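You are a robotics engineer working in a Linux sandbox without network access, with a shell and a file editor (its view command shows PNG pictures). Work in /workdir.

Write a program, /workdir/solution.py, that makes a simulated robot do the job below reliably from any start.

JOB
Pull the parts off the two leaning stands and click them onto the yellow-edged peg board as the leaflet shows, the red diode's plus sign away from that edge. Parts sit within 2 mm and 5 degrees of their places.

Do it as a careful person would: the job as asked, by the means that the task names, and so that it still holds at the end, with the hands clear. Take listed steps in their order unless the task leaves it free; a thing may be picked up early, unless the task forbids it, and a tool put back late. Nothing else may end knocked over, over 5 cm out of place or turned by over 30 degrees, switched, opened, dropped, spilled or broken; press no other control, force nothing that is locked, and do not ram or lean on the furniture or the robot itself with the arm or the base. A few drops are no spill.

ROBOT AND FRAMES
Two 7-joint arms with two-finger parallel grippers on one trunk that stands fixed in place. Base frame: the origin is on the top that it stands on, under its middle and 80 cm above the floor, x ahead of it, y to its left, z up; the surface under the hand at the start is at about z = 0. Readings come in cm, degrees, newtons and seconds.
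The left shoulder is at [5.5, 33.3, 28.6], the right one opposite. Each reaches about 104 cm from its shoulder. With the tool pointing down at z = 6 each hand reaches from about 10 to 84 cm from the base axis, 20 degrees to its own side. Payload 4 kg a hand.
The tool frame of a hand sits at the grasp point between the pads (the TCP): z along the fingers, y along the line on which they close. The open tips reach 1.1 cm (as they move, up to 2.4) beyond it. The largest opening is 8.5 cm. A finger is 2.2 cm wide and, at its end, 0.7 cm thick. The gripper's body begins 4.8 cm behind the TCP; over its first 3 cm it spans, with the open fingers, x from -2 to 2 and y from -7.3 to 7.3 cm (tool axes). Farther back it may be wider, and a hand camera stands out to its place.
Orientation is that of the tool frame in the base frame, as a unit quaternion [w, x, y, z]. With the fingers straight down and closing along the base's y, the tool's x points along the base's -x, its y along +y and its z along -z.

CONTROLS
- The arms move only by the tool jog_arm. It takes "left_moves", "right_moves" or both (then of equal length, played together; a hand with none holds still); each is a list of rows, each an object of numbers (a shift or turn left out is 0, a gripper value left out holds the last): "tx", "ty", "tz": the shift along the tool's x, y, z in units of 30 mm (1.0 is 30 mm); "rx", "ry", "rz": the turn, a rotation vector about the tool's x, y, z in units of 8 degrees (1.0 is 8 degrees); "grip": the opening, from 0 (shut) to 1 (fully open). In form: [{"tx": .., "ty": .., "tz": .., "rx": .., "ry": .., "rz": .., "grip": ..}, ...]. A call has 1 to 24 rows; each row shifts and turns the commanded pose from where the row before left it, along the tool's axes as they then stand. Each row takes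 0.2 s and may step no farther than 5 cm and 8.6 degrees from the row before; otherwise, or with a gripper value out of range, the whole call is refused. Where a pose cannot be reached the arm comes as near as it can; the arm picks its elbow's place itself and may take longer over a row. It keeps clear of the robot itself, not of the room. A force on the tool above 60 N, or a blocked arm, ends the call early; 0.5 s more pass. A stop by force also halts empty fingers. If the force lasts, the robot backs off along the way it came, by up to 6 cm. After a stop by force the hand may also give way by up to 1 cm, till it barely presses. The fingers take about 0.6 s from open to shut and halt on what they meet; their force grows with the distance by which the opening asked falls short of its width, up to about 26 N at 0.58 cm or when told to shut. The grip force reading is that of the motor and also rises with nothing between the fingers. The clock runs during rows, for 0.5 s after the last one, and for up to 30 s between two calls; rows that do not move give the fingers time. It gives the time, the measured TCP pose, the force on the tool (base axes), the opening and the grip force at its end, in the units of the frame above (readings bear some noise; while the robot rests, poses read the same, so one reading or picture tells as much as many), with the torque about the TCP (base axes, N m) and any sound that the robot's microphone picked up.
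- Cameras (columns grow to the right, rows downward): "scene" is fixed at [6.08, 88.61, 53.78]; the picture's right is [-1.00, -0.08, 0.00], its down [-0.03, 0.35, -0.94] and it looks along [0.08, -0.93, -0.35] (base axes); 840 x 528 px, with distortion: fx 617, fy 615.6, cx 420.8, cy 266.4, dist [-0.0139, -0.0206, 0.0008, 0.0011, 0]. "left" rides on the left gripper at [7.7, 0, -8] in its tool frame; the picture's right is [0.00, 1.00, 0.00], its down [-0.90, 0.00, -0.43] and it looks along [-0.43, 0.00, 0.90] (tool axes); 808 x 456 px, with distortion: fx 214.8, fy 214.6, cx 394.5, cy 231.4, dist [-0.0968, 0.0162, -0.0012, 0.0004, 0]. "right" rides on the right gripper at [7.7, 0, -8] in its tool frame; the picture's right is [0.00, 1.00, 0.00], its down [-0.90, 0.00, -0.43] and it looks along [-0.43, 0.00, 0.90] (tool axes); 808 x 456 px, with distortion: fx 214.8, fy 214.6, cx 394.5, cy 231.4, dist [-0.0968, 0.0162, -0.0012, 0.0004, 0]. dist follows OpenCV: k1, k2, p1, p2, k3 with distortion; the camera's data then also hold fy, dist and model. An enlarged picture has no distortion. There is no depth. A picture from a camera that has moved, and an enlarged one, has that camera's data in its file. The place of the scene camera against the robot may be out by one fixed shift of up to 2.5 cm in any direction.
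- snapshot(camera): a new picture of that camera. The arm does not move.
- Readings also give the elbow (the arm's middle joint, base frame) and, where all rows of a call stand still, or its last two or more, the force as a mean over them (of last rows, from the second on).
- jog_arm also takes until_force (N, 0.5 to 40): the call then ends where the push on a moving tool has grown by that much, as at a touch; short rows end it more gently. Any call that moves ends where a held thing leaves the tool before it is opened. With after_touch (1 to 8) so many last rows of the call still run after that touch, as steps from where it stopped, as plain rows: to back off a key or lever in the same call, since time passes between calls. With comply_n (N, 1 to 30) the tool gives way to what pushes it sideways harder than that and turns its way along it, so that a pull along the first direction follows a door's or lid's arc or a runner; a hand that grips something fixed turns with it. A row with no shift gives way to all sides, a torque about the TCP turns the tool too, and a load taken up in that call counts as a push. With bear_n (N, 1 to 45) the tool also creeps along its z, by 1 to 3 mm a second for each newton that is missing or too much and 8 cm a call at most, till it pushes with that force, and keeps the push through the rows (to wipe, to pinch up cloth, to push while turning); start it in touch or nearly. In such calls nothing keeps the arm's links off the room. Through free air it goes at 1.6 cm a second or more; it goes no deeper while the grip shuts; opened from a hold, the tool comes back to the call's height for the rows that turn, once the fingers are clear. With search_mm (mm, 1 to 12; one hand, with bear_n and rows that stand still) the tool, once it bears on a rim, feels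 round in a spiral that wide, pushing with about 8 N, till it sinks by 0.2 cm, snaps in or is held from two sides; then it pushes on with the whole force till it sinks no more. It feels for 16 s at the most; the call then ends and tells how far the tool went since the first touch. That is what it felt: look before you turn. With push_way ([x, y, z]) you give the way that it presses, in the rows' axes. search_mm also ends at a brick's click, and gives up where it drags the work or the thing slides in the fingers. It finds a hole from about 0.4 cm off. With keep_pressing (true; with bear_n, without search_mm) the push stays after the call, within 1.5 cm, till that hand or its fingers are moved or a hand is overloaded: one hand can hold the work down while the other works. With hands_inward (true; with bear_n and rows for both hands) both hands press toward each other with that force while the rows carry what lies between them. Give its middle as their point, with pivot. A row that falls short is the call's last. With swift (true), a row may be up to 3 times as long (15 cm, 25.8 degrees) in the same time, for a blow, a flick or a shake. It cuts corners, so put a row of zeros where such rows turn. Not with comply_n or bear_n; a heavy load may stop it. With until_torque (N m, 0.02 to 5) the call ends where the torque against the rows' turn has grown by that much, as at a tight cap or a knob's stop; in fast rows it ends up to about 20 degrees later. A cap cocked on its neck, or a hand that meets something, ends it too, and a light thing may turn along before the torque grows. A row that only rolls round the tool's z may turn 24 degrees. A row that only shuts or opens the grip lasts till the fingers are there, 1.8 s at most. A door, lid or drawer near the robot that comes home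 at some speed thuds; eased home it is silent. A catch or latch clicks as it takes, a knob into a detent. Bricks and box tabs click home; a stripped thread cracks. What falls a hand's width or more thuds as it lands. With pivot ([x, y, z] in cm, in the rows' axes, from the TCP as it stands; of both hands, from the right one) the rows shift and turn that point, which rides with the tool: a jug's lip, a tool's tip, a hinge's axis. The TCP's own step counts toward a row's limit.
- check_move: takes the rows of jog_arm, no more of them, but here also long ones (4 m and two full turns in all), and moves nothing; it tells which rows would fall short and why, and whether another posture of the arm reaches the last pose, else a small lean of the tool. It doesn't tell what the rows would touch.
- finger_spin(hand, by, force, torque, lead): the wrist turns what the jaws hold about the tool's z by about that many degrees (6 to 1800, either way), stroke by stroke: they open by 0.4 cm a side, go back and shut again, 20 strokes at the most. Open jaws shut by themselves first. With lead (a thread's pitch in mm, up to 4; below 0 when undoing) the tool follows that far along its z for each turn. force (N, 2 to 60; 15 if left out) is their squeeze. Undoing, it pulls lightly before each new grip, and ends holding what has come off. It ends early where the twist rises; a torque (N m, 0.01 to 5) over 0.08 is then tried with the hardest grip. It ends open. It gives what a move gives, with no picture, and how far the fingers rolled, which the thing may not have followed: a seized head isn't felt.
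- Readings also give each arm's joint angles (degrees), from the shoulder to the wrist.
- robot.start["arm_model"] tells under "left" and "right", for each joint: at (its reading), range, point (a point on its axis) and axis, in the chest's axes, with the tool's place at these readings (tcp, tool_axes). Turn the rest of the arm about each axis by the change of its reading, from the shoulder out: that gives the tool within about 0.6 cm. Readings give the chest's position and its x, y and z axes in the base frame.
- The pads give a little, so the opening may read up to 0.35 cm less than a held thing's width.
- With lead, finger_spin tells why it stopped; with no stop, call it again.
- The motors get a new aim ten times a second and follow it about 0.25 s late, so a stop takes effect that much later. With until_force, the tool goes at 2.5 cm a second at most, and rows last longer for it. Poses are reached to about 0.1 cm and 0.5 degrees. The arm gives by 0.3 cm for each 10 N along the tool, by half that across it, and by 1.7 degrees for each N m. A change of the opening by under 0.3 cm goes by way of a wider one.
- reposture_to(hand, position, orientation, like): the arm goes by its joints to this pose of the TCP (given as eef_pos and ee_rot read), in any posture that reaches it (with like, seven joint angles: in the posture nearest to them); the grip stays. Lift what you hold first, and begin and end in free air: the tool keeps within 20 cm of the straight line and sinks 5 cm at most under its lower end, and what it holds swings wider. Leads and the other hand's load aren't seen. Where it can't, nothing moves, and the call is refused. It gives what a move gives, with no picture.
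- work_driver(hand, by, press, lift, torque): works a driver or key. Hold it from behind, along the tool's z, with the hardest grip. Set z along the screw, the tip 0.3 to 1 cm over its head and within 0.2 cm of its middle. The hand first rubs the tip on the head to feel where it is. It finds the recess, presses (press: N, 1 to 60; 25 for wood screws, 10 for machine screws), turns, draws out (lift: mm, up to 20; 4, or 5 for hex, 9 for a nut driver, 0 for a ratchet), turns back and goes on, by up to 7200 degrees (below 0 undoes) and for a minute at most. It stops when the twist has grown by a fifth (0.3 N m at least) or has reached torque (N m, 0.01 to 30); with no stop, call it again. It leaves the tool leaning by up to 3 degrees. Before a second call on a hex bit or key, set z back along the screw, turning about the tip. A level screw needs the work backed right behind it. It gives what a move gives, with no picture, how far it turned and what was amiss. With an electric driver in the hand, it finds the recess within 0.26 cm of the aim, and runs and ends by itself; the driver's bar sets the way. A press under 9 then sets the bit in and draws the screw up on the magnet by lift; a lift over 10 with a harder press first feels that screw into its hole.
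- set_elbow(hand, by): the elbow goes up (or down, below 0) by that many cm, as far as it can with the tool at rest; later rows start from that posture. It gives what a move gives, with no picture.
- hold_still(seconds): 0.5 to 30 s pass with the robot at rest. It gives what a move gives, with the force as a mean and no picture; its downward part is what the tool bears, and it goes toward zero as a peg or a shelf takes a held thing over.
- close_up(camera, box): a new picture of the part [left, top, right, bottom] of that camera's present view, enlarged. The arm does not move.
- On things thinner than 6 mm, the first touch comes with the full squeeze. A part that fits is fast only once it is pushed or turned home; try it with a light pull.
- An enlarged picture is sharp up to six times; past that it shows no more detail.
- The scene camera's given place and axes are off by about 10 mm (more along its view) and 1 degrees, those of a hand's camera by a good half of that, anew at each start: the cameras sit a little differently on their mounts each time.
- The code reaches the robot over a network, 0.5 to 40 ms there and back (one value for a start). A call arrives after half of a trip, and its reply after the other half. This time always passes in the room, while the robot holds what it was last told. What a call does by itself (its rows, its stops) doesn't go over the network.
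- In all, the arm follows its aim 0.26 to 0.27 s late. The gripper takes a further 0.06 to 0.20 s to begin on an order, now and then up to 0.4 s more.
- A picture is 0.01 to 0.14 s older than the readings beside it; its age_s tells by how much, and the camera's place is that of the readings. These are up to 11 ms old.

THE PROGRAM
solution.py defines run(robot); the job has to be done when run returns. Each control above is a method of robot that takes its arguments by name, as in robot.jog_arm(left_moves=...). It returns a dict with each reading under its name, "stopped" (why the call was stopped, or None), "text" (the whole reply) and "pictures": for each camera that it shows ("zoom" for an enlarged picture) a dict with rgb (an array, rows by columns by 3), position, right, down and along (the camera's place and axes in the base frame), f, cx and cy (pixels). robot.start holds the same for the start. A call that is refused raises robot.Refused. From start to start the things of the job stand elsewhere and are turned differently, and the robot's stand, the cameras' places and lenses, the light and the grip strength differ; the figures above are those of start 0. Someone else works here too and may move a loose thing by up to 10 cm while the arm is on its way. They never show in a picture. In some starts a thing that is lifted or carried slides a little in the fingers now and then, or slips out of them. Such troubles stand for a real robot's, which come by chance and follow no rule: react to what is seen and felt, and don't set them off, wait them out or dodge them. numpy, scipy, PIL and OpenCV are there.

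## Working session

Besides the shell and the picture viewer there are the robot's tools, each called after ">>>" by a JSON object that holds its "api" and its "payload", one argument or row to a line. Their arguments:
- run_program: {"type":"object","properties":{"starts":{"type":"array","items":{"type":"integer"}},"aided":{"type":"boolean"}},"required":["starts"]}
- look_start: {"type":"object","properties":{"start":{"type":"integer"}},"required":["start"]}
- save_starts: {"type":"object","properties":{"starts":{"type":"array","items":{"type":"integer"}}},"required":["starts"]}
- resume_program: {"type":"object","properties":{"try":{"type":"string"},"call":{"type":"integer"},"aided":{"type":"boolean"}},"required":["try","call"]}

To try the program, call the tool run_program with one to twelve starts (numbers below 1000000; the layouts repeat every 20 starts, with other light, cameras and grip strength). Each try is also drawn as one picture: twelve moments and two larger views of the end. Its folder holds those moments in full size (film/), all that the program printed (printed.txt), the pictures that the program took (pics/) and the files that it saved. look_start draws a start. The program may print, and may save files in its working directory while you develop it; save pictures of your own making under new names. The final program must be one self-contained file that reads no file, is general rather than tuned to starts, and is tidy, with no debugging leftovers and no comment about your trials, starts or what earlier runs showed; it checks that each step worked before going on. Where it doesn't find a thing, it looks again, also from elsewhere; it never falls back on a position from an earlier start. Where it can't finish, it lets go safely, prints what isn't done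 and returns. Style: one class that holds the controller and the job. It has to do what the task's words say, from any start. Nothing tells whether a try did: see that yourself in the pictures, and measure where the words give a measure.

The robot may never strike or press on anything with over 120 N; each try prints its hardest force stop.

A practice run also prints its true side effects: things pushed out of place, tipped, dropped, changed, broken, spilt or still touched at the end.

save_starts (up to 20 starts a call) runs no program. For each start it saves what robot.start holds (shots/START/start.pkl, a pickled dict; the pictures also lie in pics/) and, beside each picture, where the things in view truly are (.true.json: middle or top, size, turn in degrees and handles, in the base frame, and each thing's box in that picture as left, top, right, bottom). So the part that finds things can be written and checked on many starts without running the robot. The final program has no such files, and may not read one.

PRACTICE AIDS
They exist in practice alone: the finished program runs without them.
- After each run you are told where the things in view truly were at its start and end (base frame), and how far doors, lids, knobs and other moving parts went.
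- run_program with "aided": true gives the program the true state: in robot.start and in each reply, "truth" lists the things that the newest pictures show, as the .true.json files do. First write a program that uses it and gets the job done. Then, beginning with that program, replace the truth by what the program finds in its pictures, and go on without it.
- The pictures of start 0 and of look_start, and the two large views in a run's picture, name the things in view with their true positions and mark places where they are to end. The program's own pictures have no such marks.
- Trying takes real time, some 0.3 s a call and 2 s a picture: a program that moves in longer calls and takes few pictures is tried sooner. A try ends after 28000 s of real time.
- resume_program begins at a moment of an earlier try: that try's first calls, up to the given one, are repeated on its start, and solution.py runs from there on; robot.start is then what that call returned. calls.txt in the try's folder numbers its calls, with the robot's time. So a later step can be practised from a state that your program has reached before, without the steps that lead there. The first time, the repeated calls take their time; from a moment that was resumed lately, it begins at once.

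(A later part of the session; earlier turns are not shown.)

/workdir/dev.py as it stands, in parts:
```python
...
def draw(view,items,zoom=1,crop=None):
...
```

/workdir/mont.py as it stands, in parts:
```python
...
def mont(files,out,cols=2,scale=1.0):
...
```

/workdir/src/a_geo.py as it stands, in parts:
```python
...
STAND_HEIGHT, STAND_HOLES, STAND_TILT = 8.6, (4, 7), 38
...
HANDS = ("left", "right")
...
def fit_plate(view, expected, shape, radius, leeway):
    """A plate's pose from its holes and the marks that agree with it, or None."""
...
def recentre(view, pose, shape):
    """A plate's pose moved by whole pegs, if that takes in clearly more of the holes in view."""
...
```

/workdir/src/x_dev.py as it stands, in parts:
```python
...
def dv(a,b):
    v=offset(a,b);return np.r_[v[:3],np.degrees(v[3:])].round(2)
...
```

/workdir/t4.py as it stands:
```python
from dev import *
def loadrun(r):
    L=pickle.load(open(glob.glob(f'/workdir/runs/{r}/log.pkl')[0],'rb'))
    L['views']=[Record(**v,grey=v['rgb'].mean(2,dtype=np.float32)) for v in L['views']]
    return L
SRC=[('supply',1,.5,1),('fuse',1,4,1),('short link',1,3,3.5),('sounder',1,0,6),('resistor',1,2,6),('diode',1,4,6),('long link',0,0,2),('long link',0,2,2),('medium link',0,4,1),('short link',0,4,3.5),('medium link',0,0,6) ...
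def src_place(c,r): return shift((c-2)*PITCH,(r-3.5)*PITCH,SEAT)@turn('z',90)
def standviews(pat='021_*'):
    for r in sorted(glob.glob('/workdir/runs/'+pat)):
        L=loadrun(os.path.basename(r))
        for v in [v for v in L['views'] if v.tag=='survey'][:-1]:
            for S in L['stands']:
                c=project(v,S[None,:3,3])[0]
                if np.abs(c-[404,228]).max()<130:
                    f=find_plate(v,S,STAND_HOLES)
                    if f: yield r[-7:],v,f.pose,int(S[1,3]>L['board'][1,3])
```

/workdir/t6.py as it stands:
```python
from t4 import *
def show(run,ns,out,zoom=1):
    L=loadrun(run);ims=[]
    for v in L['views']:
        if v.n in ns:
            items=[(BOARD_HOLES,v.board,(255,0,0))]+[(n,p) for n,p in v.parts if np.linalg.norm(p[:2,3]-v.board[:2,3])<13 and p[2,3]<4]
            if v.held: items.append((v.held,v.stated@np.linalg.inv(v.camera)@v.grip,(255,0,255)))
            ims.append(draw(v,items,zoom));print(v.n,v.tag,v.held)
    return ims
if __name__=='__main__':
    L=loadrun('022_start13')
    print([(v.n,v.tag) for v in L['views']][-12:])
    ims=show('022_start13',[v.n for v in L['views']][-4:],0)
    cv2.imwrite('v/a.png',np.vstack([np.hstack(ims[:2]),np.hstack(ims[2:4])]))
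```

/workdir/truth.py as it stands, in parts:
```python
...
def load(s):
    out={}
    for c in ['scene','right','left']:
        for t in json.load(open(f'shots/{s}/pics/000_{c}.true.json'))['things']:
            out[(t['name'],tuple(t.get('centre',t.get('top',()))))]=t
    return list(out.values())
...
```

>>> {"api": "run_program", "payload": {
  "starts": [20,21,24,22]
}}

```text
start 20: the program ran to its end; ended at 988 s after 697 calls; force stops 0; side effects: none; picture: runs/024_start20/film.png
truly, at the start (base frame, cm): yellow-edged peg board middle [33.6, 6.7, 0.8], turned -91.0 degrees; supply block middle [17.4, 31.2, 5.4], turned -93.0 degrees; fuse card middle [17.4, 21.4, 4.8], turned -3.0 degrees; sounder card middle [29.0, 32.0, 13.5], turned -3.0 degrees; resistor card middle [28.7, 26.4, 13.5], turned -3.0 degrees; long link middle [23.9, -7.6, 6.5], turned -2.0 degrees; medium link middle [32.7, -8.0, 13.4], turned -2.0 degrees; diode card middle [28.4, 20.8, 13.5], turned -3.0 degrees; long link middle [23.7, -13.2, 6.5], turned -2.0 degrees; medium link middle [32.5, -13.6, 13.4], turned -2.0 degrees; medium link middle [21.2, -18.7, 4.8], turned -2.0 degrees; medium link middle [32.3, -19.2, 13.4], turned -2.0 degrees; short link middle [23.1, 23.9, 9.1], turned -3.0 degrees; short link middle [26.8, -19.0, 9.1], turned -2.0 degrees; link stand middle [27.4, -13.4, 7.8], turned -92.0 degrees; leaflet middle [60.3, 5.8, 13.3], turned -90.0 degrees
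truly, at the end (base frame, cm): yellow-edged peg board middle [33.6, 6.5, 0.8], turned -92.0 degrees; supply block middle [28.5, 13.6, 2.5], turned -92.0 degrees; fuse card middle [25.5, 3.9, 1.7], turned -91.0 degrees; sounder card middle [33.9, 3.7, 1.8], turned -2.0 degrees; resistor card middle [28.1, -1.8, 1.8], turned -1.0 degrees; long link middle [42.4, 6.3, 1.7], turned -91.0 degrees; medium link middle [39.3, -2.1, 1.7], turned -1.0 degrees; diode card middle [33.7, -1.9, 2.5], turned 179.0 degrees; long link middle [36.9, 12.0, 2.4], turned 178.0 degrees; medium link middle [39.5, 3.5, 2.4], turned 178.0 degrees; medium link middle [25.6, 9.5, 2.4], turned 89.0 degrees; medium link middle [28.3, 3.8, 2.4], turned 179.0 degrees; short link middle [25.4, -0.3, 2.4], turned 88.0 degrees; short link middle [42.2, -0.7, 2.4], turned -92.0 degrees; speed knob middle [25.1, 53.4, 2.5], turned to -0.0 degrees (shut 0.0, open 180.0); fan switch module middle [25.1, 59.0, 1.6], turned -90.0 degrees
truly, parts that move: fan switch slides from 0 (shut) to 6 (open) mm: 0 at the start, 0 to 0 on the way, 0 at the end; speed knob turns from 0 (shut) to 180 (open) degrees: -0 at the start, -0 to -0 on the way, -0 at the end

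start 21: the program ran to its end; ended at 253 s after 126 calls; force stops 0; side effects: none; picture: runs/024_start21/film.png
truly, at the start (base frame, cm): yellow-edged peg board middle [36.3, 36.5, 0.8], turned -89.0 degrees; supply block middle [18.2, 61.1, 5.4], turned -89.0 degrees; fuse card middle [18.8, 51.3, 4.8], turned 1.0 degrees; sounder card middle [29.7, 62.6, 13.5], turned 1.0 degrees; resistor card middle [29.7, 57.0, 13.5], turned 1.0 degrees; long link middle [18.2, 19.6, 6.5], turned 7.0 degrees; medium link middle [27.0, 20.7, 13.4], turned 7.0 degrees; diode card middle [29.9, 51.4, 13.5], turned 1.0 degrees; long link middle [18.9, 14.0, 6.5], turned 7.0 degrees; medium link middle [27.7, 15.1, 13.4], turned 7.0 degrees; medium link middle [17.4, 8.2, 4.8], turned 7.0 degrees; medium link middle [28.4, 9.6, 13.4], turned 7.0 degrees; short link middle [24.3, 54.2, 9.1], turned 1.0 degrees; short link middle [22.9, 8.9, 9.1], turned 7.0 degrees; red diode module middle [64.3, -6.4, 15.3], turned 180.0 degrees; module stand middle [24.6, 57.0, 7.8], turned -89.0 degrees
truly, at the end (base frame, cm): yellow-edged peg board middle [36.3, 36.5, 0.8], turned -89.0 degrees; supply block middle [26.8, 47.9, 2.0], turned -91.0 degrees; fuse card middle [18.8, 51.3, 4.8], turned 1.0 degrees; sounder card middle [29.7, 62.6, 13.5], turned 1.0 degrees; resistor card middle [29.8, 57.0, 13.5], turned 1.0 degrees; long link middle [18.2, 19.6, 6.5], turned 7.0 degrees; diode card middle [29.9, 51.4, 13.5], turned 1.0 degrees; long link middle [18.9, 14.0, 6.5], turned 7.0 degrees; medium link middle [27.7, 15.1, 13.4], turned 7.0 degrees; medium link middle [17.4, 8.2, 4.8], turned 7.0 degrees; medium link middle [28.4, 9.6, 13.4], turned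 7.0 degrees; short link middle [24.3, 54.2, 9.1], turned 1.0 degrees; short link middle [22.9, 8.9, 9.1], turned 7.0 degrees; module stand middle [24.6, 57.0, 7.8], turned -89.0 degrees; link stand middle [22.6, 14.5, 7.8], turned -83.0 degrees; leaflet middle [62.1, 37.7, 13.3], turned -89.0 degrees
truly, parts that move: slide switch slides from 0 (shut) to 6 (open) mm: 0 at the start, 0 to 0 on the way, 0 at the end
   def MAIN(d): d.build()
                 ~~~~~~~^^
  File "solution.py", line 1140, in build
    self.do_step(step)
    ~~~~~~~~~~~~^^^^^^
  File "solution.py", line 1122, in do_step
    self.recover()
    ~~~~~~~~~~~~^^
  File "solution.py", line 1114, in recover
    self.search(part)
    ~~~~~~~~~~~^^^^^^
  File "solution.py", line 1193, in search
    raise KeyboardInterrupt
KeyboardInterrupt

start 24: the program ran to its end; ended at 1351 s after 788 calls; force stops 0; side effects: none; picture: runs/024_start24/film.png
truly, at the start (base frame, cm): yellow-edged peg board middle [23.2, 25.6, 0.8], turned 95.0 degrees; supply block middle [16.7, 50.7, 5.4], turned -86.0 degrees; fuse card middle [17.8, 40.9, 4.8], turned 4.0 degrees; sounder card middle [28.1, 52.8, 13.5], turned 4.0 degrees; resistor card middle [28.4, 47.2, 13.5], turned 4.0 degrees; long link middle [15.2, 10.1, 6.5], turned 5.0 degrees; medium link middle [24.0, 10.9, 13.4], turned 5.0 degrees; diode card middle [28.8, 41.6, 13.5], turned 4.0 degrees; long link middle [15.7, 4.6, 6.5], turned 5.0 degrees; medium link middle [24.5, 5.3, 13.4], turned 5.0 degrees; medium link middle [13.9, -1.2, 4.8], turned 5.0 degrees; medium link middle [24.9, -0.3, 13.4], turned 5.0 degrees; short link middle [23.1, 44.1, 9.1], turned 4.0 degrees; short link middle [19.4, -0.8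, 9.1], turned 5.0 degrees; clear spacer middle [34.0, -9.5, 1.6], turned -90.0 degrees; power lead middle [30.5, -5.0, 1.0]
truly, at the end (base frame, cm): yellow-edged peg board middle [23.1, 25.5, 0.8], turned 94.0 degrees; supply block middle [28.9, 18.9, 2.5], turned 94.0 degrees; fuse card middle [31.0, 28.9, 1.7], turned 95.0 degrees; sounder card middle [22.6, 28.3, 1.8], turned -176.0 degrees; resistor card middle [27.8, 34.3, 1.8], turned -176.0 degrees; long link middle [14.4, 24.9, 1.7], turned 94.0 degrees; medium link middle [16.6, 33.5, 1.7], turned 4.0 degrees; diode card middle [22.2, 33.9, 2.5], turned 3.0 degrees; long link middle [20.4, 19.7, 2.4], turned -175.0 degrees; medium link middle [31.4, 23.3, 2.4], turned 94.0 degrees; medium link middle [28.2, 28.7, 2.4], turned 4.0 degrees; medium link middle [17.0, 27.9, 2.4], turned -176.0 degrees; short link middle [30.7, 33.1, 2.4], turned -86.0 degrees; short link middle [13.9, 31.8, 2.4], turned -87.0 degrees; module stand middle [23.3, 46.9, 7.8], turned -86.0 degrees; fan middle [28.5, 70.6, 4.0], turned to -0.0 degrees (shut 0.0, open 360.0)
truly, parts that move: speed knob turns from 0 (shut) to 180 (open) degrees: -0 at the start, -0 to -0 on the way, -0 at the end; fan turns from 0 (shut) to 360 (open) degrees: -0 at the start, -0 to -0 on the way, -0 at the end

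start 22: the program ran to its end; ended at 257 s after 187 calls; force stops 0; side effects: none; picture: runs/024_start22/film.png
truly, at the start (base frame, cm): yellow-edged peg board middle [29.2, 6.5, 0.8], turned -90.0 degrees; supply block middle [30.3, 31.4, 5.4], turned -86.0 degrees; fuse card middle [31.4, 21.6, 4.8], turned 4.0 degrees; sounder card middle [41.7, 33.5, 13.5], turned 4.0 degrees; resistor card middle [42.1, 27.9, 13.5], turned 4.0 degrees; long link middle [24.9, -8.0, 6.5], turned -2.0 degrees; medium link middle [33.7, -8.3, 13.4], turned -2.0 degrees; diode card middle [42.4, 22.3, 13.5], turned 4.0 degrees; long link middle [24.7, -13.6, 6.5], turned -2.0 degrees; medium link middle [33.5, -13.9, 13.4], turned -2.0 degrees; medium link middle [22.3, -19.1, 4.8], turned -2.0 degrees; medium link middle [33.3, -19.5, 13.4], turned -2.0 degrees; short link middle [36.8, 24.8, 9.1], turned 4.0 degrees; short link middle [27.8, -19.3, 9.1], turned -2.0 degrees; module stand middle [37.0, 27.6, 7.8], turned -86.0 degrees; link stand middle [28.4, -13.7, 7.8], turned -92.0 degrees
truly, at the end (base frame, cm): yellow-edged peg board middle [29.2, 6.5, 0.8], turned -90.0 degrees; supply block middle [24.0, 13.5, 2.5], turned -89.0 degrees; fuse card middle [21.2, 3.7, 1.7], turned -90.0 degrees; sounder card middle [41.7, 33.5, 13.5], turned 4.0 degrees; resistor card middle [42.1, 27.9, 13.5], turned 4.0 degrees; long link middle [24.9, -8.0, 6.5], turned -2.0 degrees; medium link middle [33.7, -8.3, 13.4], turned -2.0 degrees; diode card middle [42.4, 22.3, 13.5], turned 4.0 degrees; long link middle [24.7, -13.6, 6.5], turned -2.0 degrees; medium link middle [33.5, -13.9, 13.4], turned -2.0 degrees; medium link middle [22.3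, -19.1, 4.8], turned -2.0 degrees; medium link middle [33.3, -19.5, 13.4], turned -2.0 degrees; short link middle [36.8, 24.8, 9.1], turned 4.0 degrees; short link middle [27.8, -19.3, 9.1], turned -2.0 degrees; link stand middle [28.4, -13.7, 7.8], turned -92.0 degrees; speed knob middle [25.1, 53.4, 2.5], turned to -0.0 degrees (shut 0.0, open 180.0)
truly, parts that move: fan switch slides from 0 (shut) to 6 (open) mm: 0 at the start, 0 to 0 on the way, 0 at the end; speed knob turns from 0 (shut) to 180 (open) degrees: -0 at the start, -0 to -0 on the way, -0 at the end
   def MAIN(d): d.build()
                 ~~~~~~~^^
  File "solution.py", line 1140, in build
    self.do_step(step)
    ~~~~~~~~~~~~^^^^^^
  File "solution.py", line 1122, in do_step
    self.recover()
    ~~~~~~~~~~~~^^
  File "solution.py", line 1114, in recover
    self.search(part)
    ~~~~~~~~~~~^^^^^^
  File "solution.py", line 1193, in search
    raise KeyboardInterrupt
KeyboardInterrupt
```

```bash
cd /workdir; cat > lg.sh <<'EOF'
#!/bin/bash
grep -v "follow.*\] \[\|touch'\]$" /workdir/runs/$1/log.txt | grep -v "^  \|^Trace\|^$" | cut -c1-${2:-170}
EOF
chmod +x lg.sh; ./lg.sh 024_start21 | tail -14; echo; ./lg.sh 024_start22 | tail -16; echo; for s in 20 24; do ./lg.sh 024_start$s 300 | grep "pressed\|searched\|TROUBLE\|tapped\|jog_arm\|CHECK\|end:" | grep -v "heard: snap'" | cut -c1-260; echo; done
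```

```text
[46 92 l] follow travel [  17.15   56.87   30.66 -179.17   37.9   179.95] False False
[52 114 l] follow travel [  10.24   20.59   27.58  -82.7     0.   -142.06] False False
[84 182 r] mount [-0.09 -0.13  0.68 -0.64 -0.09  0.27] [ 36.52  36.58   1.04 -89.13  -0.02  -0.15]
[84 182 r] plan ('supply', 0.5, 1, 0, 90) 30 left (90, 0, 0) [ 18.98  61.01   4.31   0.9  -38.17  -0.21] 
[97 208 l] check supply [-0.02 -0.02  0.05 -0.17  0.09  0.26] 1.0
[101 214 l] at [-0.09 -0.01  0.1  -0.08  0.03  0.04]
[102 215 l] closed 7.67 7.6 [-0.2, 0.1, 1.8]
[109 238 l]   set_elbow ['heard: thud']
[110 239 l]   jog_arm ['stopped in row 1 (left hand): the held thing left the tool; the commanded pose is now the measured one']
[110 239 l] TROUBLE the supply has slipped out of the fingers
[114 241 l] SEARCH supply
[126 252 l] Traceback (most recent call last):
KeyboardInterrupt
[126 252 l] end: real 387 s, lowest elbow 51 {'reposture_to': 70.3, 'snapshot': 35.0, 'close_up': 29.8, 'check_move': 25.2, 'jog_arm': 137.6, 'set_elbow': 19.6} cpu 69

[136 191 r] check fuse [-0.02 -0.01  0.02  0.   -0.28 -0.06] 1.0
[142 198 r] at [ 0.06 -0.1  -0.05 -0.18 -0.23 -0.28]
[143 199 r] closed 2.13 2.06 [-0.3, 1.0, -0.4]
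[153 211 r] refit True [-0.01 -0.02  0.02 -0.15 -0.11 -0.05]
[153 211 r] grip [ 0.05  0.07 -0.19  0.37 -0.61  0.68] 0.99
[155 214 r] settled* [ 0.1   0.24  0.65  0.11  0.06 -0.05]
[156 215 r] pressed* [ 0.19  0.24  0.35  0.03 -0.02 -0.05] 0
[157 221 r]   jog_arm ['the right tool went since the first touch: [-0.35, 0.1, -0.3]', 'heard: snap', 'stopped in row 2 (right hand): it sank and bears again, or is held
[157 221 r] searched [ 0.08 -0.11 -0.    0.26 -0.59 -0.13] [0.4, 0.1, 1.1] 1
[162 226 r] check fuse [-0.01 -0.01  0.    0.02 -0.19 -0.06] 1.0
[162 226 r] plan ('sounder', 4, 3, 0, 90) 4 right (180, 0, 0) [ 41.92  33.79  13.03   4.57 -37.95  -0.36] 
[168 238 r] TROUBLE the sounder is not where it was
[177 245 r] SEARCH sounder
[187 256 r] Traceback (most recent call last):
KeyboardInterrupt
[187 256 r] end: real 400 s, lowest elbow 48 {'reposture_to': 17.9, 'snapshot': 39.0, 'close_up': 41.9, 'check_move': 26.3, 'jog_arm': 209.1, 'set_elbow': 23.5} cpu 42

[10 13 l]   CHECK left hand would fall short: row 6, 7, 8 (row 6: joint 1 at its end (1 is at the shoulder); short by 0.6 cm and 5.0 degrees; another posture of the arm reaches the last pose)
[11 13 l]   CHECK left hand would fall short: row 10, 11, 12 (row 10: joint 1 at its end (1 is at the shoulder); short by 1.1 cm and 13.0 degrees; another posture of the arm reaches the last pose)
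[12 13 l]   CHECK left hand would fall short: row 6, 7, 8, 9, 10 (row 6: joint 1 at its end (1 is at the shoulder); short by 0.4 cm and 2.0 degrees; another posture of the arm reaches the last pose)
[13 13 l]   CHECK left hand would fall short: row 9, 10, 11, 12, 13 (row 9: joint 1 at its end (1 is at the shoulder); short by 0.8 cm and 9.0 degrees; another posture of the arm reaches the last pose)
[14 13 l]   CHECK left hand would fall short: row 9, 10, 11 (row 9: joint 1 at its end (1 is at the shoulder); short by 1.1 cm and 13.0 degrees; another posture of the arm reaches the last pose)
[15 13 l]   CHECK left hand would fall short: row 11, 12, 13, 14 (row 11: joint 1 at its end (1 is at the shoulder); short by 0.9 cm and 0.0 degrees; another posture of the arm reaches the last pose)
[21 26 l]   CHECK left hand would fall short: row 5, 6, 7, 8 (row 5: joint 1 at its end (1 is at the shoulder); short by 0.4 cm and 3.0 degrees; another posture of the arm reaches the last pose)
[22 26 l]   CHECK left hand would fall short: row 8, 9, 10, 11 (row 8: joint 1 at its end (1 is at the shoulder); short by 0.7 cm and 0.0 degrees; another posture of the arm reaches the last pose)
[23 26 l]   CHECK left hand would fall short: row 6, 7, 8, 9, 10, 11, 12 (row 6: joint 1 at its end (1 is at the shoulder); short by 1.4 cm and 16.0 degrees; another posture of the arm reaches the last pose)
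[24 26 l]   CHECK left hand would fall short: row 9, 10, 11, 12 (row 9: joint 1 at its end (1 is at the shoulder); short by 2.2 cm and 19.0 degrees; another posture of the arm reaches the last pose)
[25 26 l]   CHECK left hand would fall short: row 11, 12, 13, 14, 15 (row 11: joint 1 at its end (1 is at the shoulder); short by 0.3 cm and 0.0 degrees; another posture of the arm reaches the last pose)
[26 26 l]   CHECK left hand would fall short: row 4, 5, 6, 7, 8, 9, 10, 11 (row 4: joint 1 at its end (1 is at the shoulder); short by 0.5 cm and 3.0 degrees; another posture of the arm reaches the last pose)
[27 26 l]   CHECK left hand would fall short: row 5, 6, 7, 8 (row 5: joint 1 at its end (1 is at the shoulder); short by 0.4 cm and 3.0 degrees; another posture of the arm reaches the last pose)
[28 26 l]   CHECK left hand would fall short: row 8, 9, 10, 11 (row 8: joint 1 at its end (1 is at the shoulder); short by 0.7 cm and 0.0 degrees; another posture of the arm reaches the last pose)
[29 26 l]   CHECK left hand would fall short: row 6, 7, 8, 9, 10, 11, 12 (row 6: joint 1 at its end (1 is at the shoulder); short by 1.4 cm and 16.0 degrees; another posture of the arm reaches the last pose)
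[30 26 l]   CHECK left hand would fall short: row 9, 10, 11, 12 (row 9: joint 1 at its end (1 is at the shoulder); short by 2.2 cm and 19.0 degrees; another posture of the arm reaches the last pose)
[31 26 l]   CHECK left hand would fall short: row 11, 12, 13, 14, 15 (row 11: joint 1 at its end (1 is at the shoulder); short by 0.3 cm and 0.0 degrees; another posture of the arm reaches the last pose)
[32 26 l]   CHECK left hand would fall short: row 4, 5, 6, 7, 8, 9, 10, 11 (row 4: joint 1 at its end (1 is at the shoulder); short by 0.5 cm and 3.0 degrees; another posture of the arm reaches the last pose)
[34 33 l]   CHECK left hand would fall short: row 5, 6, 7, 8 (row 5: joint 1 at its end (1 is at the shoulder); short by 0.4 cm and 3.0 degrees; another posture of the arm reaches the last pose)
[35 33 l]   CHECK left hand would fall short: row 8, 9, 10, 11 (row 8: joint 1 at its end (1 is at the shoulder); short by 0.7 cm and 0.0 degrees; another posture of the arm reaches the last pose)
[36 33 l]   CHECK left hand would fall short: row 6, 7, 8, 9, 10, 11, 12 (row 6: joint 1 at its end (1 is at the shoulder); short by 1.4 cm and 16.0 degrees; another posture of the arm reaches the last pose)
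[37 33 l]   CHECK left hand would fall short: row 8, 9, 10, 11, 12 (row 8: joint 1 at its end (1 is at the shoulder); short by 0.4 cm and 3.0 degrees; another posture of the arm reaches the last pose)
[38 33 l]   CHECK left hand would fall short: row 11, 12, 13, 14, 15 (row 11: joint 1 at its end (1 is at the shoulder); short by 0.3 cm and 0.0 degrees; another posture of the arm reaches the last pose)
[39 33 l]   CHECK left hand would fall short: row 4, 5, 6, 7, 8, 9, 10, 11 (row 4: joint 1 at its end (1 is at the shoulder); short by 0.6 cm and 5.0 degrees; another posture of the arm reaches the last pose)
[40 33 l]   CHECK left hand would fall short: row 5, 6, 7, 8 (row 5: joint 1 at its end (1 is at the shoulder); short by 0.4 cm and 3.0 degrees; another posture of the arm reaches the last pose)
[41 33 l]   CHECK left hand would fall short: row 8, 9, 10, 11 (row 8: joint 1 at its end (1 is at the shoulder); short by 0.7 cm and 0.0 degrees; another posture of the arm reaches the last pose)
[42 33 l]   CHECK left hand would fall short: row 6, 7, 8, 9, 10, 11, 12 (row 6: joint 1 at its end (1 is at the shoulder); short by 1.4 cm and 16.0 degrees; another posture of the arm reaches the last pose)
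[43 33 l]   CHECK left hand would fall short: row 8, 9, 10, 11, 12 (row 8: joint 1 at its end (1 is at the shoulder); short by 0.4 cm and 3.0 degrees; another posture of the arm reaches the last pose)
[44 33 l]   CHECK left hand would fall short: row 11, 12, 13, 14, 15 (row 11: joint 1 at its end (1 is at the shoulder); short by 0.3 cm and 0.0 degrees; another posture of the arm reaches the last pose)
[45 33 l]   CHECK left hand would fall short: row 4, 5, 6, 7, 8, 9, 10, 11 (row 4: joint 1 at its end (1 is at the shoulder); short by 0.6 cm and 5.0 degrees; another posture of the arm reaches the last pose)
[47 40 l]   CHECK left hand would fall short: row 5, 6, 7, 8 (row 5: joint 1 at its end (1 is at the shoulder); short by 0.4 cm and 3.0 degrees; another posture of the arm reaches the last pose)
[48 40 l]   CHECK left hand would fall short: row 8, 9, 10, 11 (row 8: joint 1 at its end (1 is at the shoulder); short by 0.7 cm and 0.0 degrees; another posture of the arm reaches the last pose)
[49 40 l]   CHECK left hand would fall short: row 6, 7, 8, 9, 10, 11, 12 (row 6: joint 1 at its end (1 is at the shoulder); short by 1.4 cm and 16.0 degrees; another posture of the arm reaches the last pose)
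[50 40 l]   CHECK left hand would fall short: row 8, 9, 10, 11, 12 (row 8: joint 1 at its end (1 is at the shoulder); short by 0.4 cm and 3.0 degrees; another posture of the arm reaches the last pose)
[51 40 l]   CHECK left hand would fall short: row 11, 12, 13, 14, 15 (row 11: joint 1 at its end (1 is at the shoulder); short by 0.3 cm and 0.0 degrees; another posture of the arm reaches the last pose)
[52 40 l]   CHECK left hand would fall short: row 4, 5, 6, 7, 8, 9, 10, 11 (row 4: joint 1 at its end (1 is at the shoulder); short by 0.5 cm and 3.0 degrees; another posture of the arm reaches the last pose)
[53 40 l]   CHECK left hand would fall short: row 5, 6, 7, 8 (row 5: joint 1 at its end (1 is at the shoulder); short by 0.4 cm and 3.0 degrees; another posture of the arm reaches the last pose)
[54 40 l]   CHECK left hand would fall short: row 8, 9, 10, 11 (row 8: joint 1 at its end (1 is at the shoulder); short by 0.7 cm and 0.0 degrees; another posture of the arm reaches the last pose)
[55 40 l]   CHECK left hand would fall short: row 6, 7, 8, 9, 10, 11, 12 (row 6: joint 1 at its end (1 is at the shoulder); short by 1.4 cm and 16.0 degrees; another posture of the arm reaches the last pose)
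[56 40 l]   CHECK left hand would fall short: row 8, 9, 10, 11, 12 (row 8: joint 1 at its end (1 is at the shoulder); short by 0.4 cm and 3.0 degrees; another posture of the arm reaches the last pose)
[57 40 l]   CHECK left hand would fall short: row 11, 12, 13, 14, 15 (row 11: joint 1 at its end (1 is at the shoulder); short by 0.3 cm and 0.0 degrees; another posture of the arm reaches the last pose)
[58 40 l]   CHECK left hand would fall short: row 4, 5, 6, 7, 8, 9, 10, 11 (row 4: joint 1 at its end (1 is at the shoulder); short by 0.5 cm and 3.0 degrees; another posture of the arm reaches the last pose)
[60 47 l]   CHECK left hand would fall short: row 5, 6, 7, 8 (row 5: joint 1 at its end (1 is at the shoulder); short by 0.4 cm and 3.0 degrees; another posture of the arm reaches the last pose)
[61 47 l]   CHECK left hand would fall short: row 8, 9, 10, 11 (row 8: joint 1 at its end (1 is at the shoulder); short by 0.7 cm and 0.0 degrees; another posture of the arm reaches the last pose)
[62 47 l]   CHECK left hand would fall short: row 6, 7, 8, 9, 10, 11, 12 (row 6: joint 1 at its end (1 is at the shoulder); short by 1.4 cm and 16.0 degrees; another posture of the arm reaches the last pose)
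[63 47 l]   CHECK left hand would fall short: row 8, 9, 10, 11, 12 (row 8: joint 1 at its end (1 is at the shoulder); short by 0.4 cm and 3.0 degrees; another posture of the arm reaches the last pose)
[64 47 l]   CHECK left hand would fall short: row 11, 12, 13, 14, 15 (row 11: joint 1 at its end (1 is at the shoulder); short by 0.3 cm and 0.0 degrees; another posture of the arm reaches the last pose)
[65 47 l]   CHECK left hand would fall short: row 4, 5, 6, 7, 8, 9, 10, 11 (row 4: joint 1 at its end (1 is at the shoulder); short by 0.5 cm and 3.0 degrees; another posture of the arm reaches the last pose)
[66 47 l]   CHECK left hand would fall short: row 5, 6, 7, 8 (row 5: joint 1 at its end (1 is at the shoulder); short by 0.4 cm and 3.0 degrees; another posture of the arm reaches the last pose)
[67 47 l]   CHECK left hand would fall short: row 8, 9, 10, 11 (row 8: joint 1 at its end (1 is at the shoulder); short by 0.7 cm and 0.0 degrees; another posture of the arm reaches the last pose)
[68 47 l]   CHECK left hand would fall short: row 6, 7, 8, 9, 10, 11, 12 (row 6: joint 1 at its end (1 is at the shoulder); short by 1.4 cm and 16.0 degrees; another posture of the arm reaches the last pose)
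[69 47 l]   CHECK left hand would fall short: row 8, 9, 10, 11, 12 (row 8: joint 1 at its end (1 is at the shoulder); short by 0.4 cm and 3.0 degrees; another posture of the arm reaches the last pose)
[70 47 l]   CHECK left hand would fall short: row 11, 12, 13, 14, 15 (row 11: joint 1 at its end (1 is at the shoulder); short by 0.3 cm and 0.0 degrees; another posture of the arm reaches the last pose)
[71 47 l]   CHECK left hand would fall short: row 4, 5, 6, 7, 8, 9, 10, 11 (row 4: joint 1 at its end (1 is at the shoulder); short by 0.5 cm and 3.0 degrees; another posture of the arm reaches the last pose)
[73 54 l]   CHECK left hand would fall short: row 5, 6, 7, 8 (row 5: joint 1 at its end (1 is at the shoulder); short by 0.4 cm and 3.0 degrees; another posture of the arm reaches the last pose)
[74 54 l]   CHECK left hand would fall short: row 8, 9, 10, 11 (row 8: joint 1 at its end (1 is at the shoulder); short by 0.7 cm and 0.0 degrees; another posture of the arm reaches the last pose)
[75 54 l]   CHECK left hand would fall short: row 6, 7, 8, 9, 10, 11, 12 (row 6: joint 1 at its end (1 is at the shoulder); short by 1.4 cm and 16.0 degrees; another posture of the arm reaches the last pose)
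[76 54 l]   CHECK left hand would fall short: row 8, 9, 10, 11, 12 (row 8: joint 1 at its end (1 is at the shoulder); short by 0.4 cm and 3.0 degrees; another posture of the arm reaches the last pose)
[77 54 l]   CHECK left hand would fall short: row 11, 12, 13, 14, 15 (row 11: joint 1 at its end (1 is at the shoulder); short by 0.3 cm and 0.0 degrees; another posture of the arm reaches the last pose)
[78 54 l]   CHECK left hand would fall short: row 4, 5, 6, 7, 8, 9, 10, 11 (row 4: joint 1 at its end (1 is at the shoulder); short by 0.6 cm and 5.0 degrees; another posture of the arm reaches the last pose)
[79 54 l]   CHECK left hand would fall short: row 5, 6, 7, 8 (row 5: joint 1 at its end (1 is at the shoulder); short by 0.4 cm and 3.0 degrees; another posture of the arm reaches the last pose)
[80 54 l]   CHECK left hand would fall short: row 8, 9, 10, 11 (row 8: joint 1 at its end (1 is at the shoulder); short by 0.7 cm and 0.0 degrees; another posture of the arm reaches the last pose)
[81 54 l]   CHECK left hand would fall short: row 6, 7, 8, 9, 10, 11, 12 (row 6: joint 1 at its end (1 is at the shoulder); short by 1.4 cm and 16.0 degrees; another posture of the arm reaches the last pose)
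[82 54 l]   CHECK left hand would fall short: row 8, 9, 10, 11, 12 (row 8: joint 1 at its end (1 is at the shoulder); short by 0.4 cm and 3.0 degrees; another posture of the arm reaches the last pose)
[83 54 l]   CHECK left hand would fall short: row 11, 12, 13, 14, 15 (row 11: joint 1 at its end (1 is at the shoulder); short by 0.3 cm and 0.0 degrees; another posture of the arm reaches the last pose)
[84 54 l]   CHECK left hand would fall short: row 4, 5, 6, 7, 8, 9, 10, 11 (row 4: joint 1 at its end (1 is at the shoulder); short by 0.6 cm and 5.0 degrees; another posture of the arm reaches the last pose)
[86 61 l]   CHECK left hand would fall short: row 5, 6, 7, 8 (row 5: joint 1 at its end (1 is at the shoulder); short by 0.4 cm and 3.0 degrees; another posture of the arm reaches the last pose)
[87 61 l]   CHECK left hand would fall short: row 8, 9, 10, 11 (row 8: joint 1 at its end (1 is at the shoulder); short by 0.7 cm and 0.0 degrees; another posture of the arm reaches the last pose)
[88 61 l]   CHECK left hand would fall short: row 6, 7, 8, 9, 10, 11, 12 (row 6: joint 1 at its end (1 is at the shoulder); short by 1.4 cm and 16.0 degrees; another posture of the arm reaches the last pose)
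[89 61 l]   CHECK left hand would fall short: row 8, 9, 10, 11, 12 (row 8: joint 1 at its end (1 is at the shoulder); short by 0.4 cm and 3.0 degrees; another posture of the arm reaches the last pose)
[90 61 l]   CHECK left hand would fall short: row 11, 12, 13, 14, 15 (row 11: joint 1 at its end (1 is at the shoulder); short by 0.3 cm and 0.0 degrees; another posture of the arm reaches the last pose)
[91 61 l]   CHECK left hand would fall short: row 4, 5, 6, 7, 8, 9, 10, 11 (row 4: joint 1 at its end (1 is at the shoulder); short by 0.5 cm and 3.0 degrees; another posture of the arm reaches the last pose)
[92 61 l]   CHECK left hand would fall short: row 5, 6, 7, 8 (row 5: joint 1 at its end (1 is at the shoulder); short by 0.4 cm and 3.0 degrees; another posture of the arm reaches the last pose)
[93 61 l]   CHECK left hand would fall short: row 8, 9, 10, 11 (row 8: joint 1 at its end (1 is at the shoulder); short by 0.7 cm and 0.0 degrees; another posture of the arm reaches the last pose)
[94 61 l]   CHECK left hand would fall short: row 6, 7, 8, 9, 10, 11, 12 (row 6: joint 1 at its end (1 is at the shoulder); short by 1.4 cm and 16.0 degrees; another posture of the arm reaches the last pose)
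[95 61 l]   CHECK left hand would fall short: row 8, 9, 10, 11, 12 (row 8: joint 1 at its end (1 is at the shoulder); short by 0.4 cm and 3.0 degrees; another posture of the arm reaches the last pose)
[96 61 l]   CHECK left hand would fall short: row 11, 12, 13, 14, 15 (row 11: joint 1 at its end (1 is at the shoulder); short by 0.3 cm and 0.0 degrees; another posture of the arm reaches the last pose)
[97 61 l]   CHECK left hand would fall short: row 4, 5, 6, 7, 8, 9, 10, 11 (row 4: joint 1 at its end (1 is at the shoulder); short by 0.5 cm and 3.0 degrees; another posture of the arm reaches the last pose)
[99 68 l]   CHECK left hand would fall short: row 5, 6, 7, 8 (row 5: joint 1 at its end (1 is at the shoulder); short by 0.4 cm and 3.0 degrees; another posture of the arm reaches the last pose)
[100 68 l]   CHECK left hand would fall short: row 8, 9, 10, 11 (row 8: joint 1 at its end (1 is at the shoulder); short by 0.7 cm and 0.0 degrees; another posture of the arm reaches the last pose)
[101 68 l]   CHECK left hand would fall short: row 6, 7, 8, 9, 10, 11, 12 (row 6: joint 1 at its end (1 is at the shoulder); short by 1.4 cm and 16.0 degrees; another posture of the arm reaches the last pose)
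[102 68 l]   CHECK left hand would fall short: row 8, 9, 10, 11, 12 (row 8: joint 1 at its end (1 is at the shoulder); short by 0.4 cm and 3.0 degrees; another posture of the arm reaches the last pose)
[103 68 l]   CHECK left hand would fall short: row 11, 12, 13, 14, 15 (row 11: joint 1 at its end (1 is at the shoulder); short by 0.3 cm and 0.0 degrees; another posture of the arm reaches the last pose)
[104 68 l]   CHECK left hand would fall short: row 4, 5, 6, 7, 8, 9, 10, 11 (row 4: joint 1 at its end (1 is at the shoulder); short by 0.6 cm and 5.0 degrees; another posture of the arm reaches the last pose)
[105 68 l]   CHECK left hand would fall short: row 5, 6, 7, 8 (row 5: joint 1 at its end (1 is at the shoulder); short by 0.4 cm and 3.0 degrees; another posture of the arm reaches the last pose)
[106 68 l]   CHECK left hand would fall short: row 8, 9, 10, 11 (row 8: joint 1 at its end (1 is at the shoulder); short by 0.7 cm and 0.0 degrees; another posture of the arm reaches the last pose)
[107 68 l]   CHECK left hand would fall short: row 6, 7, 8, 9, 10, 11, 12 (row 6: joint 1 at its end (1 is at the shoulder); short by 1.4 cm and 16.0 degrees; another posture of the arm reaches the last pose)
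[108 68 l]   CHECK left hand would fall short: row 8, 9, 10, 11, 12 (row 8: joint 1 at its end (1 is at the shoulder); short by 0.4 cm and 3.0 degrees; another posture of the arm reaches the last pose)
[109 68 l]   CHECK left hand would fall short: row 11, 12, 13, 14, 15 (row 11: joint 1 at its end (1 is at the shoulder); short by 0.3 cm and 0.0 degrees; another posture of the arm reaches the last pose)
[110 68 l]   CHECK left hand would fall short: row 4, 5, 6, 7, 8, 9, 10, 11 (row 4: joint 1 at its end (1 is at the shoulder); short by 0.6 cm and 5.0 degrees; another posture of the arm reaches the last pose)
[112 75 l]   CHECK left hand would fall short: row 5, 6, 7, 8 (row 5: joint 1 at its end (1 is at the shoulder); short by 0.4 cm and 3.0 degrees; another posture of the arm reaches the last pose)
[113 75 l]   CHECK left hand would fall short: row 8, 9, 10, 11 (row 8: joint 1 at its end (1 is at the shoulder); short by 0.7 cm and 0.0 degrees; another posture of the arm reaches the last pose)
[114 75 l]   CHECK left hand would fall short: row 6, 7, 8, 9, 10, 11, 12 (row 6: joint 1 at its end (1 is at the shoulder); short by 1.4 cm and 16.0 degrees; another posture of the arm reaches the last pose)
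[115 75 l]   CHECK left hand would fall short: row 8, 9, 10, 11, 12 (row 8: joint 1 at its end (1 is at the shoulder); short by 0.4 cm and 3.0 degrees; another posture of the arm reaches the last pose)
[116 75 l]   CHECK left hand would fall short: row 11, 12, 13, 14, 15 (row 11: joint 1 at its end (1 is at the shoulder); short by 0.3 cm and 0.0 degrees; another posture of the arm reaches the last pose)
[117 75 l]   CHECK left hand would fall short: row 4, 5, 6, 7, 8, 9, 10, 11 (row 4: joint 1 at its end (1 is at the shoulder); short by 0.6 cm and 5.0 degrees; another posture of the arm reaches the last pose)
[124 82 l]   CHECK left hand would fall short: row 4, 5, 6, 7, 8, 9 (row 4: joint 1 at its end (1 is at the shoulder); short by 0.2 cm and 8.0 degrees; another posture of the arm reaches the last pose)
[125 82 l]   CHECK left hand would fall short: row 5, 6, 7, 8, 9, 10, 11, 12, 13 (row 5: joint 1 at its end (1 is at the shoulder); short by 0.4 cm and 35.0 degrees; another posture of the arm reaches the last pose)
[126 82 l]   CHECK left hand would fall short: row 8, 9, 10, 11, 12, 13 (row 8: joint 1 at its end (1 is at the shoulder); short by 0.6 cm and 32.0 degrees; another posture of the arm reaches the last pose)
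[127 82 l]   CHECK left hand would fall short: row 7, 8, 9, 10, 11, 12, 13, 14, 15, 16 (row 7: joint 1 at its end (1 is at the shoulder); short by 0.3 cm and 24.0 degrees; another posture of the arm reaches the last pose)
[128 82 l]   CHECK left hand would fall short: row 8, 9, 10, 11, 12, 13, 14, 15 (row 8: joint 1 at its end (1 is at the shoulder); short by 0.5 cm and 32.0 degrees; another posture of the arm reaches the last pose)
[129 82 l]   CHECK left hand would fall short: row 5, 6, 7, 8, 9, 10, 11, 12, 13 (row 5: joint 1 at its end (1 is at the shoulder); short by 1.2 cm and 40.0 degrees; another posture of the arm reaches the last pose)
[245 266 r] pressed [ 0.05 -0.06  0.   -0.23  0.18  0.18] [-0.8, -0.7, -0.1] 1
[277 316 r] pressed* [ 0.1   0.21  0.25  0.03 -0.24  0.24] 0
[278 320 r] searched [-0.13 -0.01 -0.06  0.52 -0.56  0.32] [-0.3, 1.5, 0.2] 1
[311 367 r] pressed [-0.03  0.03 -0.09  0.06  0.25 -0.01] [0.0, 0.3, 0.1] 1
[364 446 r] pressed* [-0.25  0.11  0.31  0.05  0.11  0.09] 0
[365 450 r] searched [ 0.03  0.11 -0.01  0.7  -0.21  0.09] [0.6, -0.1, 0.5] 1
[395 491 r] pressed [-0.05  0.02 -0.07  0.11 -0.23  0.23] [0.6, 0.0, 5.8] 1
[426 531 r] pressed* [ 0.17 -0.14  0.37  0.07 -0.16 -0.12] 0
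[427 541 r] searched [ 0.04 -0.31 -0.03  1.2   0.66 -0.27] [-0.5, 0.1, 0.5] 1
[464 601 l] pressed [ 0.14 -0.02 -0.06 -0.08 -0.39  0.03] [-1.1, 0.0, -0.6] 1
[499 648 l] pressed* [-0.07  0.23  0.35  0.09 -0.01 -0.3 ] 0
[500 653 l] searched [ 0.02 -0.17  0.02  0.09 -0.13 -0.3 ] [0.5, 0.5, 0.3] 1
[540 715 r] pressed [-0.02 -0.17  0.02 -0.53 -0.09  0.14] [-1.3, 1.1, 0.6] 1
[576 781 l] pressed* [-0.33 -0.08  0.22 -0.04 -0.26  0.13] 0
[577 786 l] searched [ 0.08 -0.13 -0.07  0.41  0.31 -0.22] [0.0, -0.4, 1.0] 1
[613 842 l] pressed [ 0.08 -0.13 -0.01 -0.19  0.11  0.08] [-2.3, 1.4, 0.4] 1
[648 900 l] pressed* [ 0.25 -0.16  0.44  0.09 -0.06  0.  ] 0
[649 906 l] searched [-0.18 -0.08  0.11 -0.48 -0.63  0.  ] [-0.8, 0.6, 0.6] 1
[687 970 r] pressed [-0.04 -0.04  0.05  0.09 -0.06  0.09] [-0.2, -0.1, -0.1] 1
[697 988 r] end: real 1553 s, lowest elbow 49 {'reposture_to': 103.3, 'snapshot': 25.0, 'close_up': 120.5, 'check_move': 147.4, 'jog_arm': 952.4, 'set_elbow': 61.4} cpu 144

[139 287 l] pressed [-0.06 -0.06  0.03 -0.05  0.46  0.1 ] [0.4, -0.7, 0.0] 1
[216 468 r] pressed* [ 0.15  0.22  0.36 -0.07 -0.08  0.2 ] 0
[217 474 r] searched [-0.27 -0.01  0.03  0.06  0.37  0.08] [-0.7, 0.0, 1.6] 1
[263 561 l] pressed [-0.06 -0.    0.04  0.47  0.08  0.01] [0.6, -0.6, 0.1] 1
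[298 634 l] pressed* [-0.1  -0.07  0.07 -0.43 -0.16 -0.39] 1
[334 698 r] pressed [-0.01  0.19 -0.24  0.    0.31 -0.07] [-1.5, -1.8, 3.6] 1
[368 741 r] pressed* [ 0.22 -0.3   0.1  -0.38 -0.09  0.02] 0
[369 746 r] searched [-0.17 -0.2  -0.22 -0.29 -0.32 -0.1 ] [0.0, -0.8, 0.8] 1
[401 794 r] pressed [-0.08  0.1  -0.09 -0.08 -0.13 -0.03] [0.7, -2.0, 4.7] 0
[407 802 r] tapped [ 0.07  0.04 -1.08 -0.18  0.21 -0.05] [-0.5, -0.1, 0.6]
[411 805 r] TROUBLE the medium link does not click on
[438 835 r] pressed [-0.17  0.07 -0.04 -0.17  0.23 -0.12] [-1.1, -0.8, 8.2] 0
[444 842 r] tapped [ 0.24  0.02 -0.92 -0.32  0.36  0.03] [0.1, -0.7, 1.2]
[448 845 r] TROUBLE the medium link does not click on
[479 889 r] pressed [ 0.09 -0.05 -0.08 -0.02  0.06 -0.08] [-0.6, -1.6, 6.5] 0
[485 896 r] tapped [ 0.03  0.04 -1.12  0.08  0.08 -0.09] [-0.1, 0.3, 1.0]
[489 899 r] TROUBLE the medium link does not click on
[512 926 r] pressed [ 0.12 -0.01 -0.08 -0.03 -0.3  -0.13] [-0.5, -0.1, 6.0] 0
[518 933 r] tapped [ 0.25  0.03 -0.92 -0.11  0.    0.04] [-1.2, -0.7, 1.0]
[522 936 r] TROUBLE the medium link does not click on
[557 984 l] pressed [ 0.04 -0.03 -0.28  0.04 -0.28 -0.32] [-0.5, 1.3, 3.2] 1
[593 1043 r] pressed* [ 0.04  0.28  0.02 -0.22  0.08  0.12] 1
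[626 1093 r] pressed [ 0.03 -0.02  0.15  0.38 -0.   -0.32] [-0.6, -1.4, 1.6] 0
[632 1101 r] tapped [ 0.79  0.   -1.   -0.11 -0.15 -0.27] [-0.3, 0.1, 0.8]
[663 1149 r] pressed* [-0.06 -0.22 -0.05  0.09 -0.16 -0.17] 1
[700 1214 l] pressed [-0.01 -0.02  0.2  -0.    0.27 -0.13] [0.2, 0.8, 0.3] 1
[741 1276 r] pressed* [ 0.22 -0.23  0.16 -0.36 -0.19 -0.01] 0
[742 1281 r] searched [ 0.2  -0.27  0.08 -0.   -0.38 -0.2 ] [-0.8, 0.2, 0.2] 1
[778 1335 l] pressed [-0.05  0.11  0.2   0.25  0.32 -0.14] [3.2, 1.6, 0.2] 1
[788 1351 l] end: real 2112 s, lowest elbow 39 {'reposture_to': 162.3, 'snapshot': 29.1, 'close_up': 160.2, 'check_move': 189.7, 'jog_arm': 1263.4, 'set_elbow': 81.9} cpu 226
```

```bash
cd /workdir && sed -i 's/| grep -v "^  /| grep -v CHECK | grep -v "^  /' lg.sh && python - <<'EOF'
from t6 import *
st=pickle.load(open('shots/0/start.pkl','rb'))
print({h:st['arm_model'][h]['range'] for h in HANDS})
L=loadrun('024_start22');v=[v for v in L['views'] if v.n==168][0]
S=v.stands[0]
f=fit_plate(v,S,STAND_HOLES,.6,(0.3, 0.3, 0.15, 0.4, 0.4, 1.5));print(f and (f.count,dv(S,f.pose),dv(S,recentre(v,f.pose,STAND_HOLES))))
a=draw(v,[(STAND_HOLES,S,(255,0,0))]+v.parts)
L=loadrun('024_start21');print([(v.n,v.tag) for v in L['views']][-8:])
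ims=[a]+[cv2.resize(v.rgb[...,::-1],(808,456)) for v in (L['views'][-3],L['views'][-2],L['views'][-1])]
mont(ims,'v/a.png',2)
EOF
grep -A12 "^\[102 " runs/024_start21/log.txt | cut -c1-200 | head -8; grep "follow" runs/024_start20/log.txt | head -12 | cut -c1-150
```

```text
{'left': [[-175.0, 175.0], [-126.0, 126.0], [-175.0, 175.0], [2.0, 145.0], [-175.0, 175.0], [-117.0, 117.0], [-175.0, 175.0]], 'right': [[-175.0, 175.0], [-126.0, 126.0], [-175.0, 175.0], [2.0, 145.0], [-175.0, 175.0], [-117.0, 117.0], [-175.0, 175.0]]}
(np.int64(4), array([ 0.3 ,  0.22, -0.  , -0.1 , -0.32, -0.09]), array([ 0.3 ,  0.22, -0.  , -0.1 , -0.32, -0.09]))
[(83, 'calibrate'), (84, 'calibrate'), (97, 'check_part'), (113, 'find_board'), (114, 'find_board'), (116, 'search'), (121, 'search'), (126, 'search')]
[102 215 l] closed 7.67 7.6 [-0.2, 0.1, 1.8]
[109 238 l]   set_elbow ['heard: thud']
[110 239 l]   jog_arm ['stopped in row 1 (left hand): the held thing left the tool; the commanded pose is now the measured one']
[110 239 l] TROUBLE the supply has slipped out of the fingers
[112 241 l] follow travel [ 30.78  43.44  23.26 -89.03   0.   179.84] [-51   1 -28 121   1  58 112] [-0.1   0.13  0.11]
[114 241 l] SEARCH supply
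[120 246 l] follow travel [ 26.7   50.18  22.02 -60.     0.   180.  ] [-58   2 -19 123   0  56 100] [ 0.08  0.11 -0.02]
[125 252 l] follow travel [ 26.88  36.8   22.02  60.     0.   180.  ] [-54  -8 -38 130  -5  56 -40] [ 0.04 -0.03  0.12]
[7 13 l] follow travel [  37.58   13.18   23.18 -120.82   -0.75 -179.72] [166 -20 124 107  17  62  73] [ 0.03 -0.    0.06]
[15 13 l] follow travel [ 29.85  -0.1   23.38  59.18   0.75 179.72] False False
[19 20 l] follow rise [ 33.09  15.99  32.   -32.13   0.   180.  ] [149  -2 118 103   2  76   1] [ 0.1   0.02 -0.01]
[26 26 l] follow travel [ 29.85  -0.1   23.38  59.18   0.75 179.72] False False
[32 26 l] follow travel [ 29.85  -0.1   23.38  59.18   0.75 179.72] False False
[39 33 l] follow travel [ 29.85  -0.1   23.38  59.18   0.75 179.72] False False
[45 33 l] follow travel [ 29.85  -0.1   23.38  59.18   0.75 179.72] False False
[52 40 l] follow travel [ 29.85  -0.1   23.38  59.18   0.75 179.72] False False
[58 40 l] follow travel [ 29.85  -0.1   23.38  59.18   0.75 179.72] False False
[65 47 l] follow travel [ 29.85  -0.1   23.38  59.18   0.75 179.72] False False
[71 47 l] follow travel [ 29.85  -0.1   23.38  59.18   0.75 179.72] False False
[78 54 l] follow travel [ 29.85  -0.1   23.38  59.18   0.75 179.72] False False
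```

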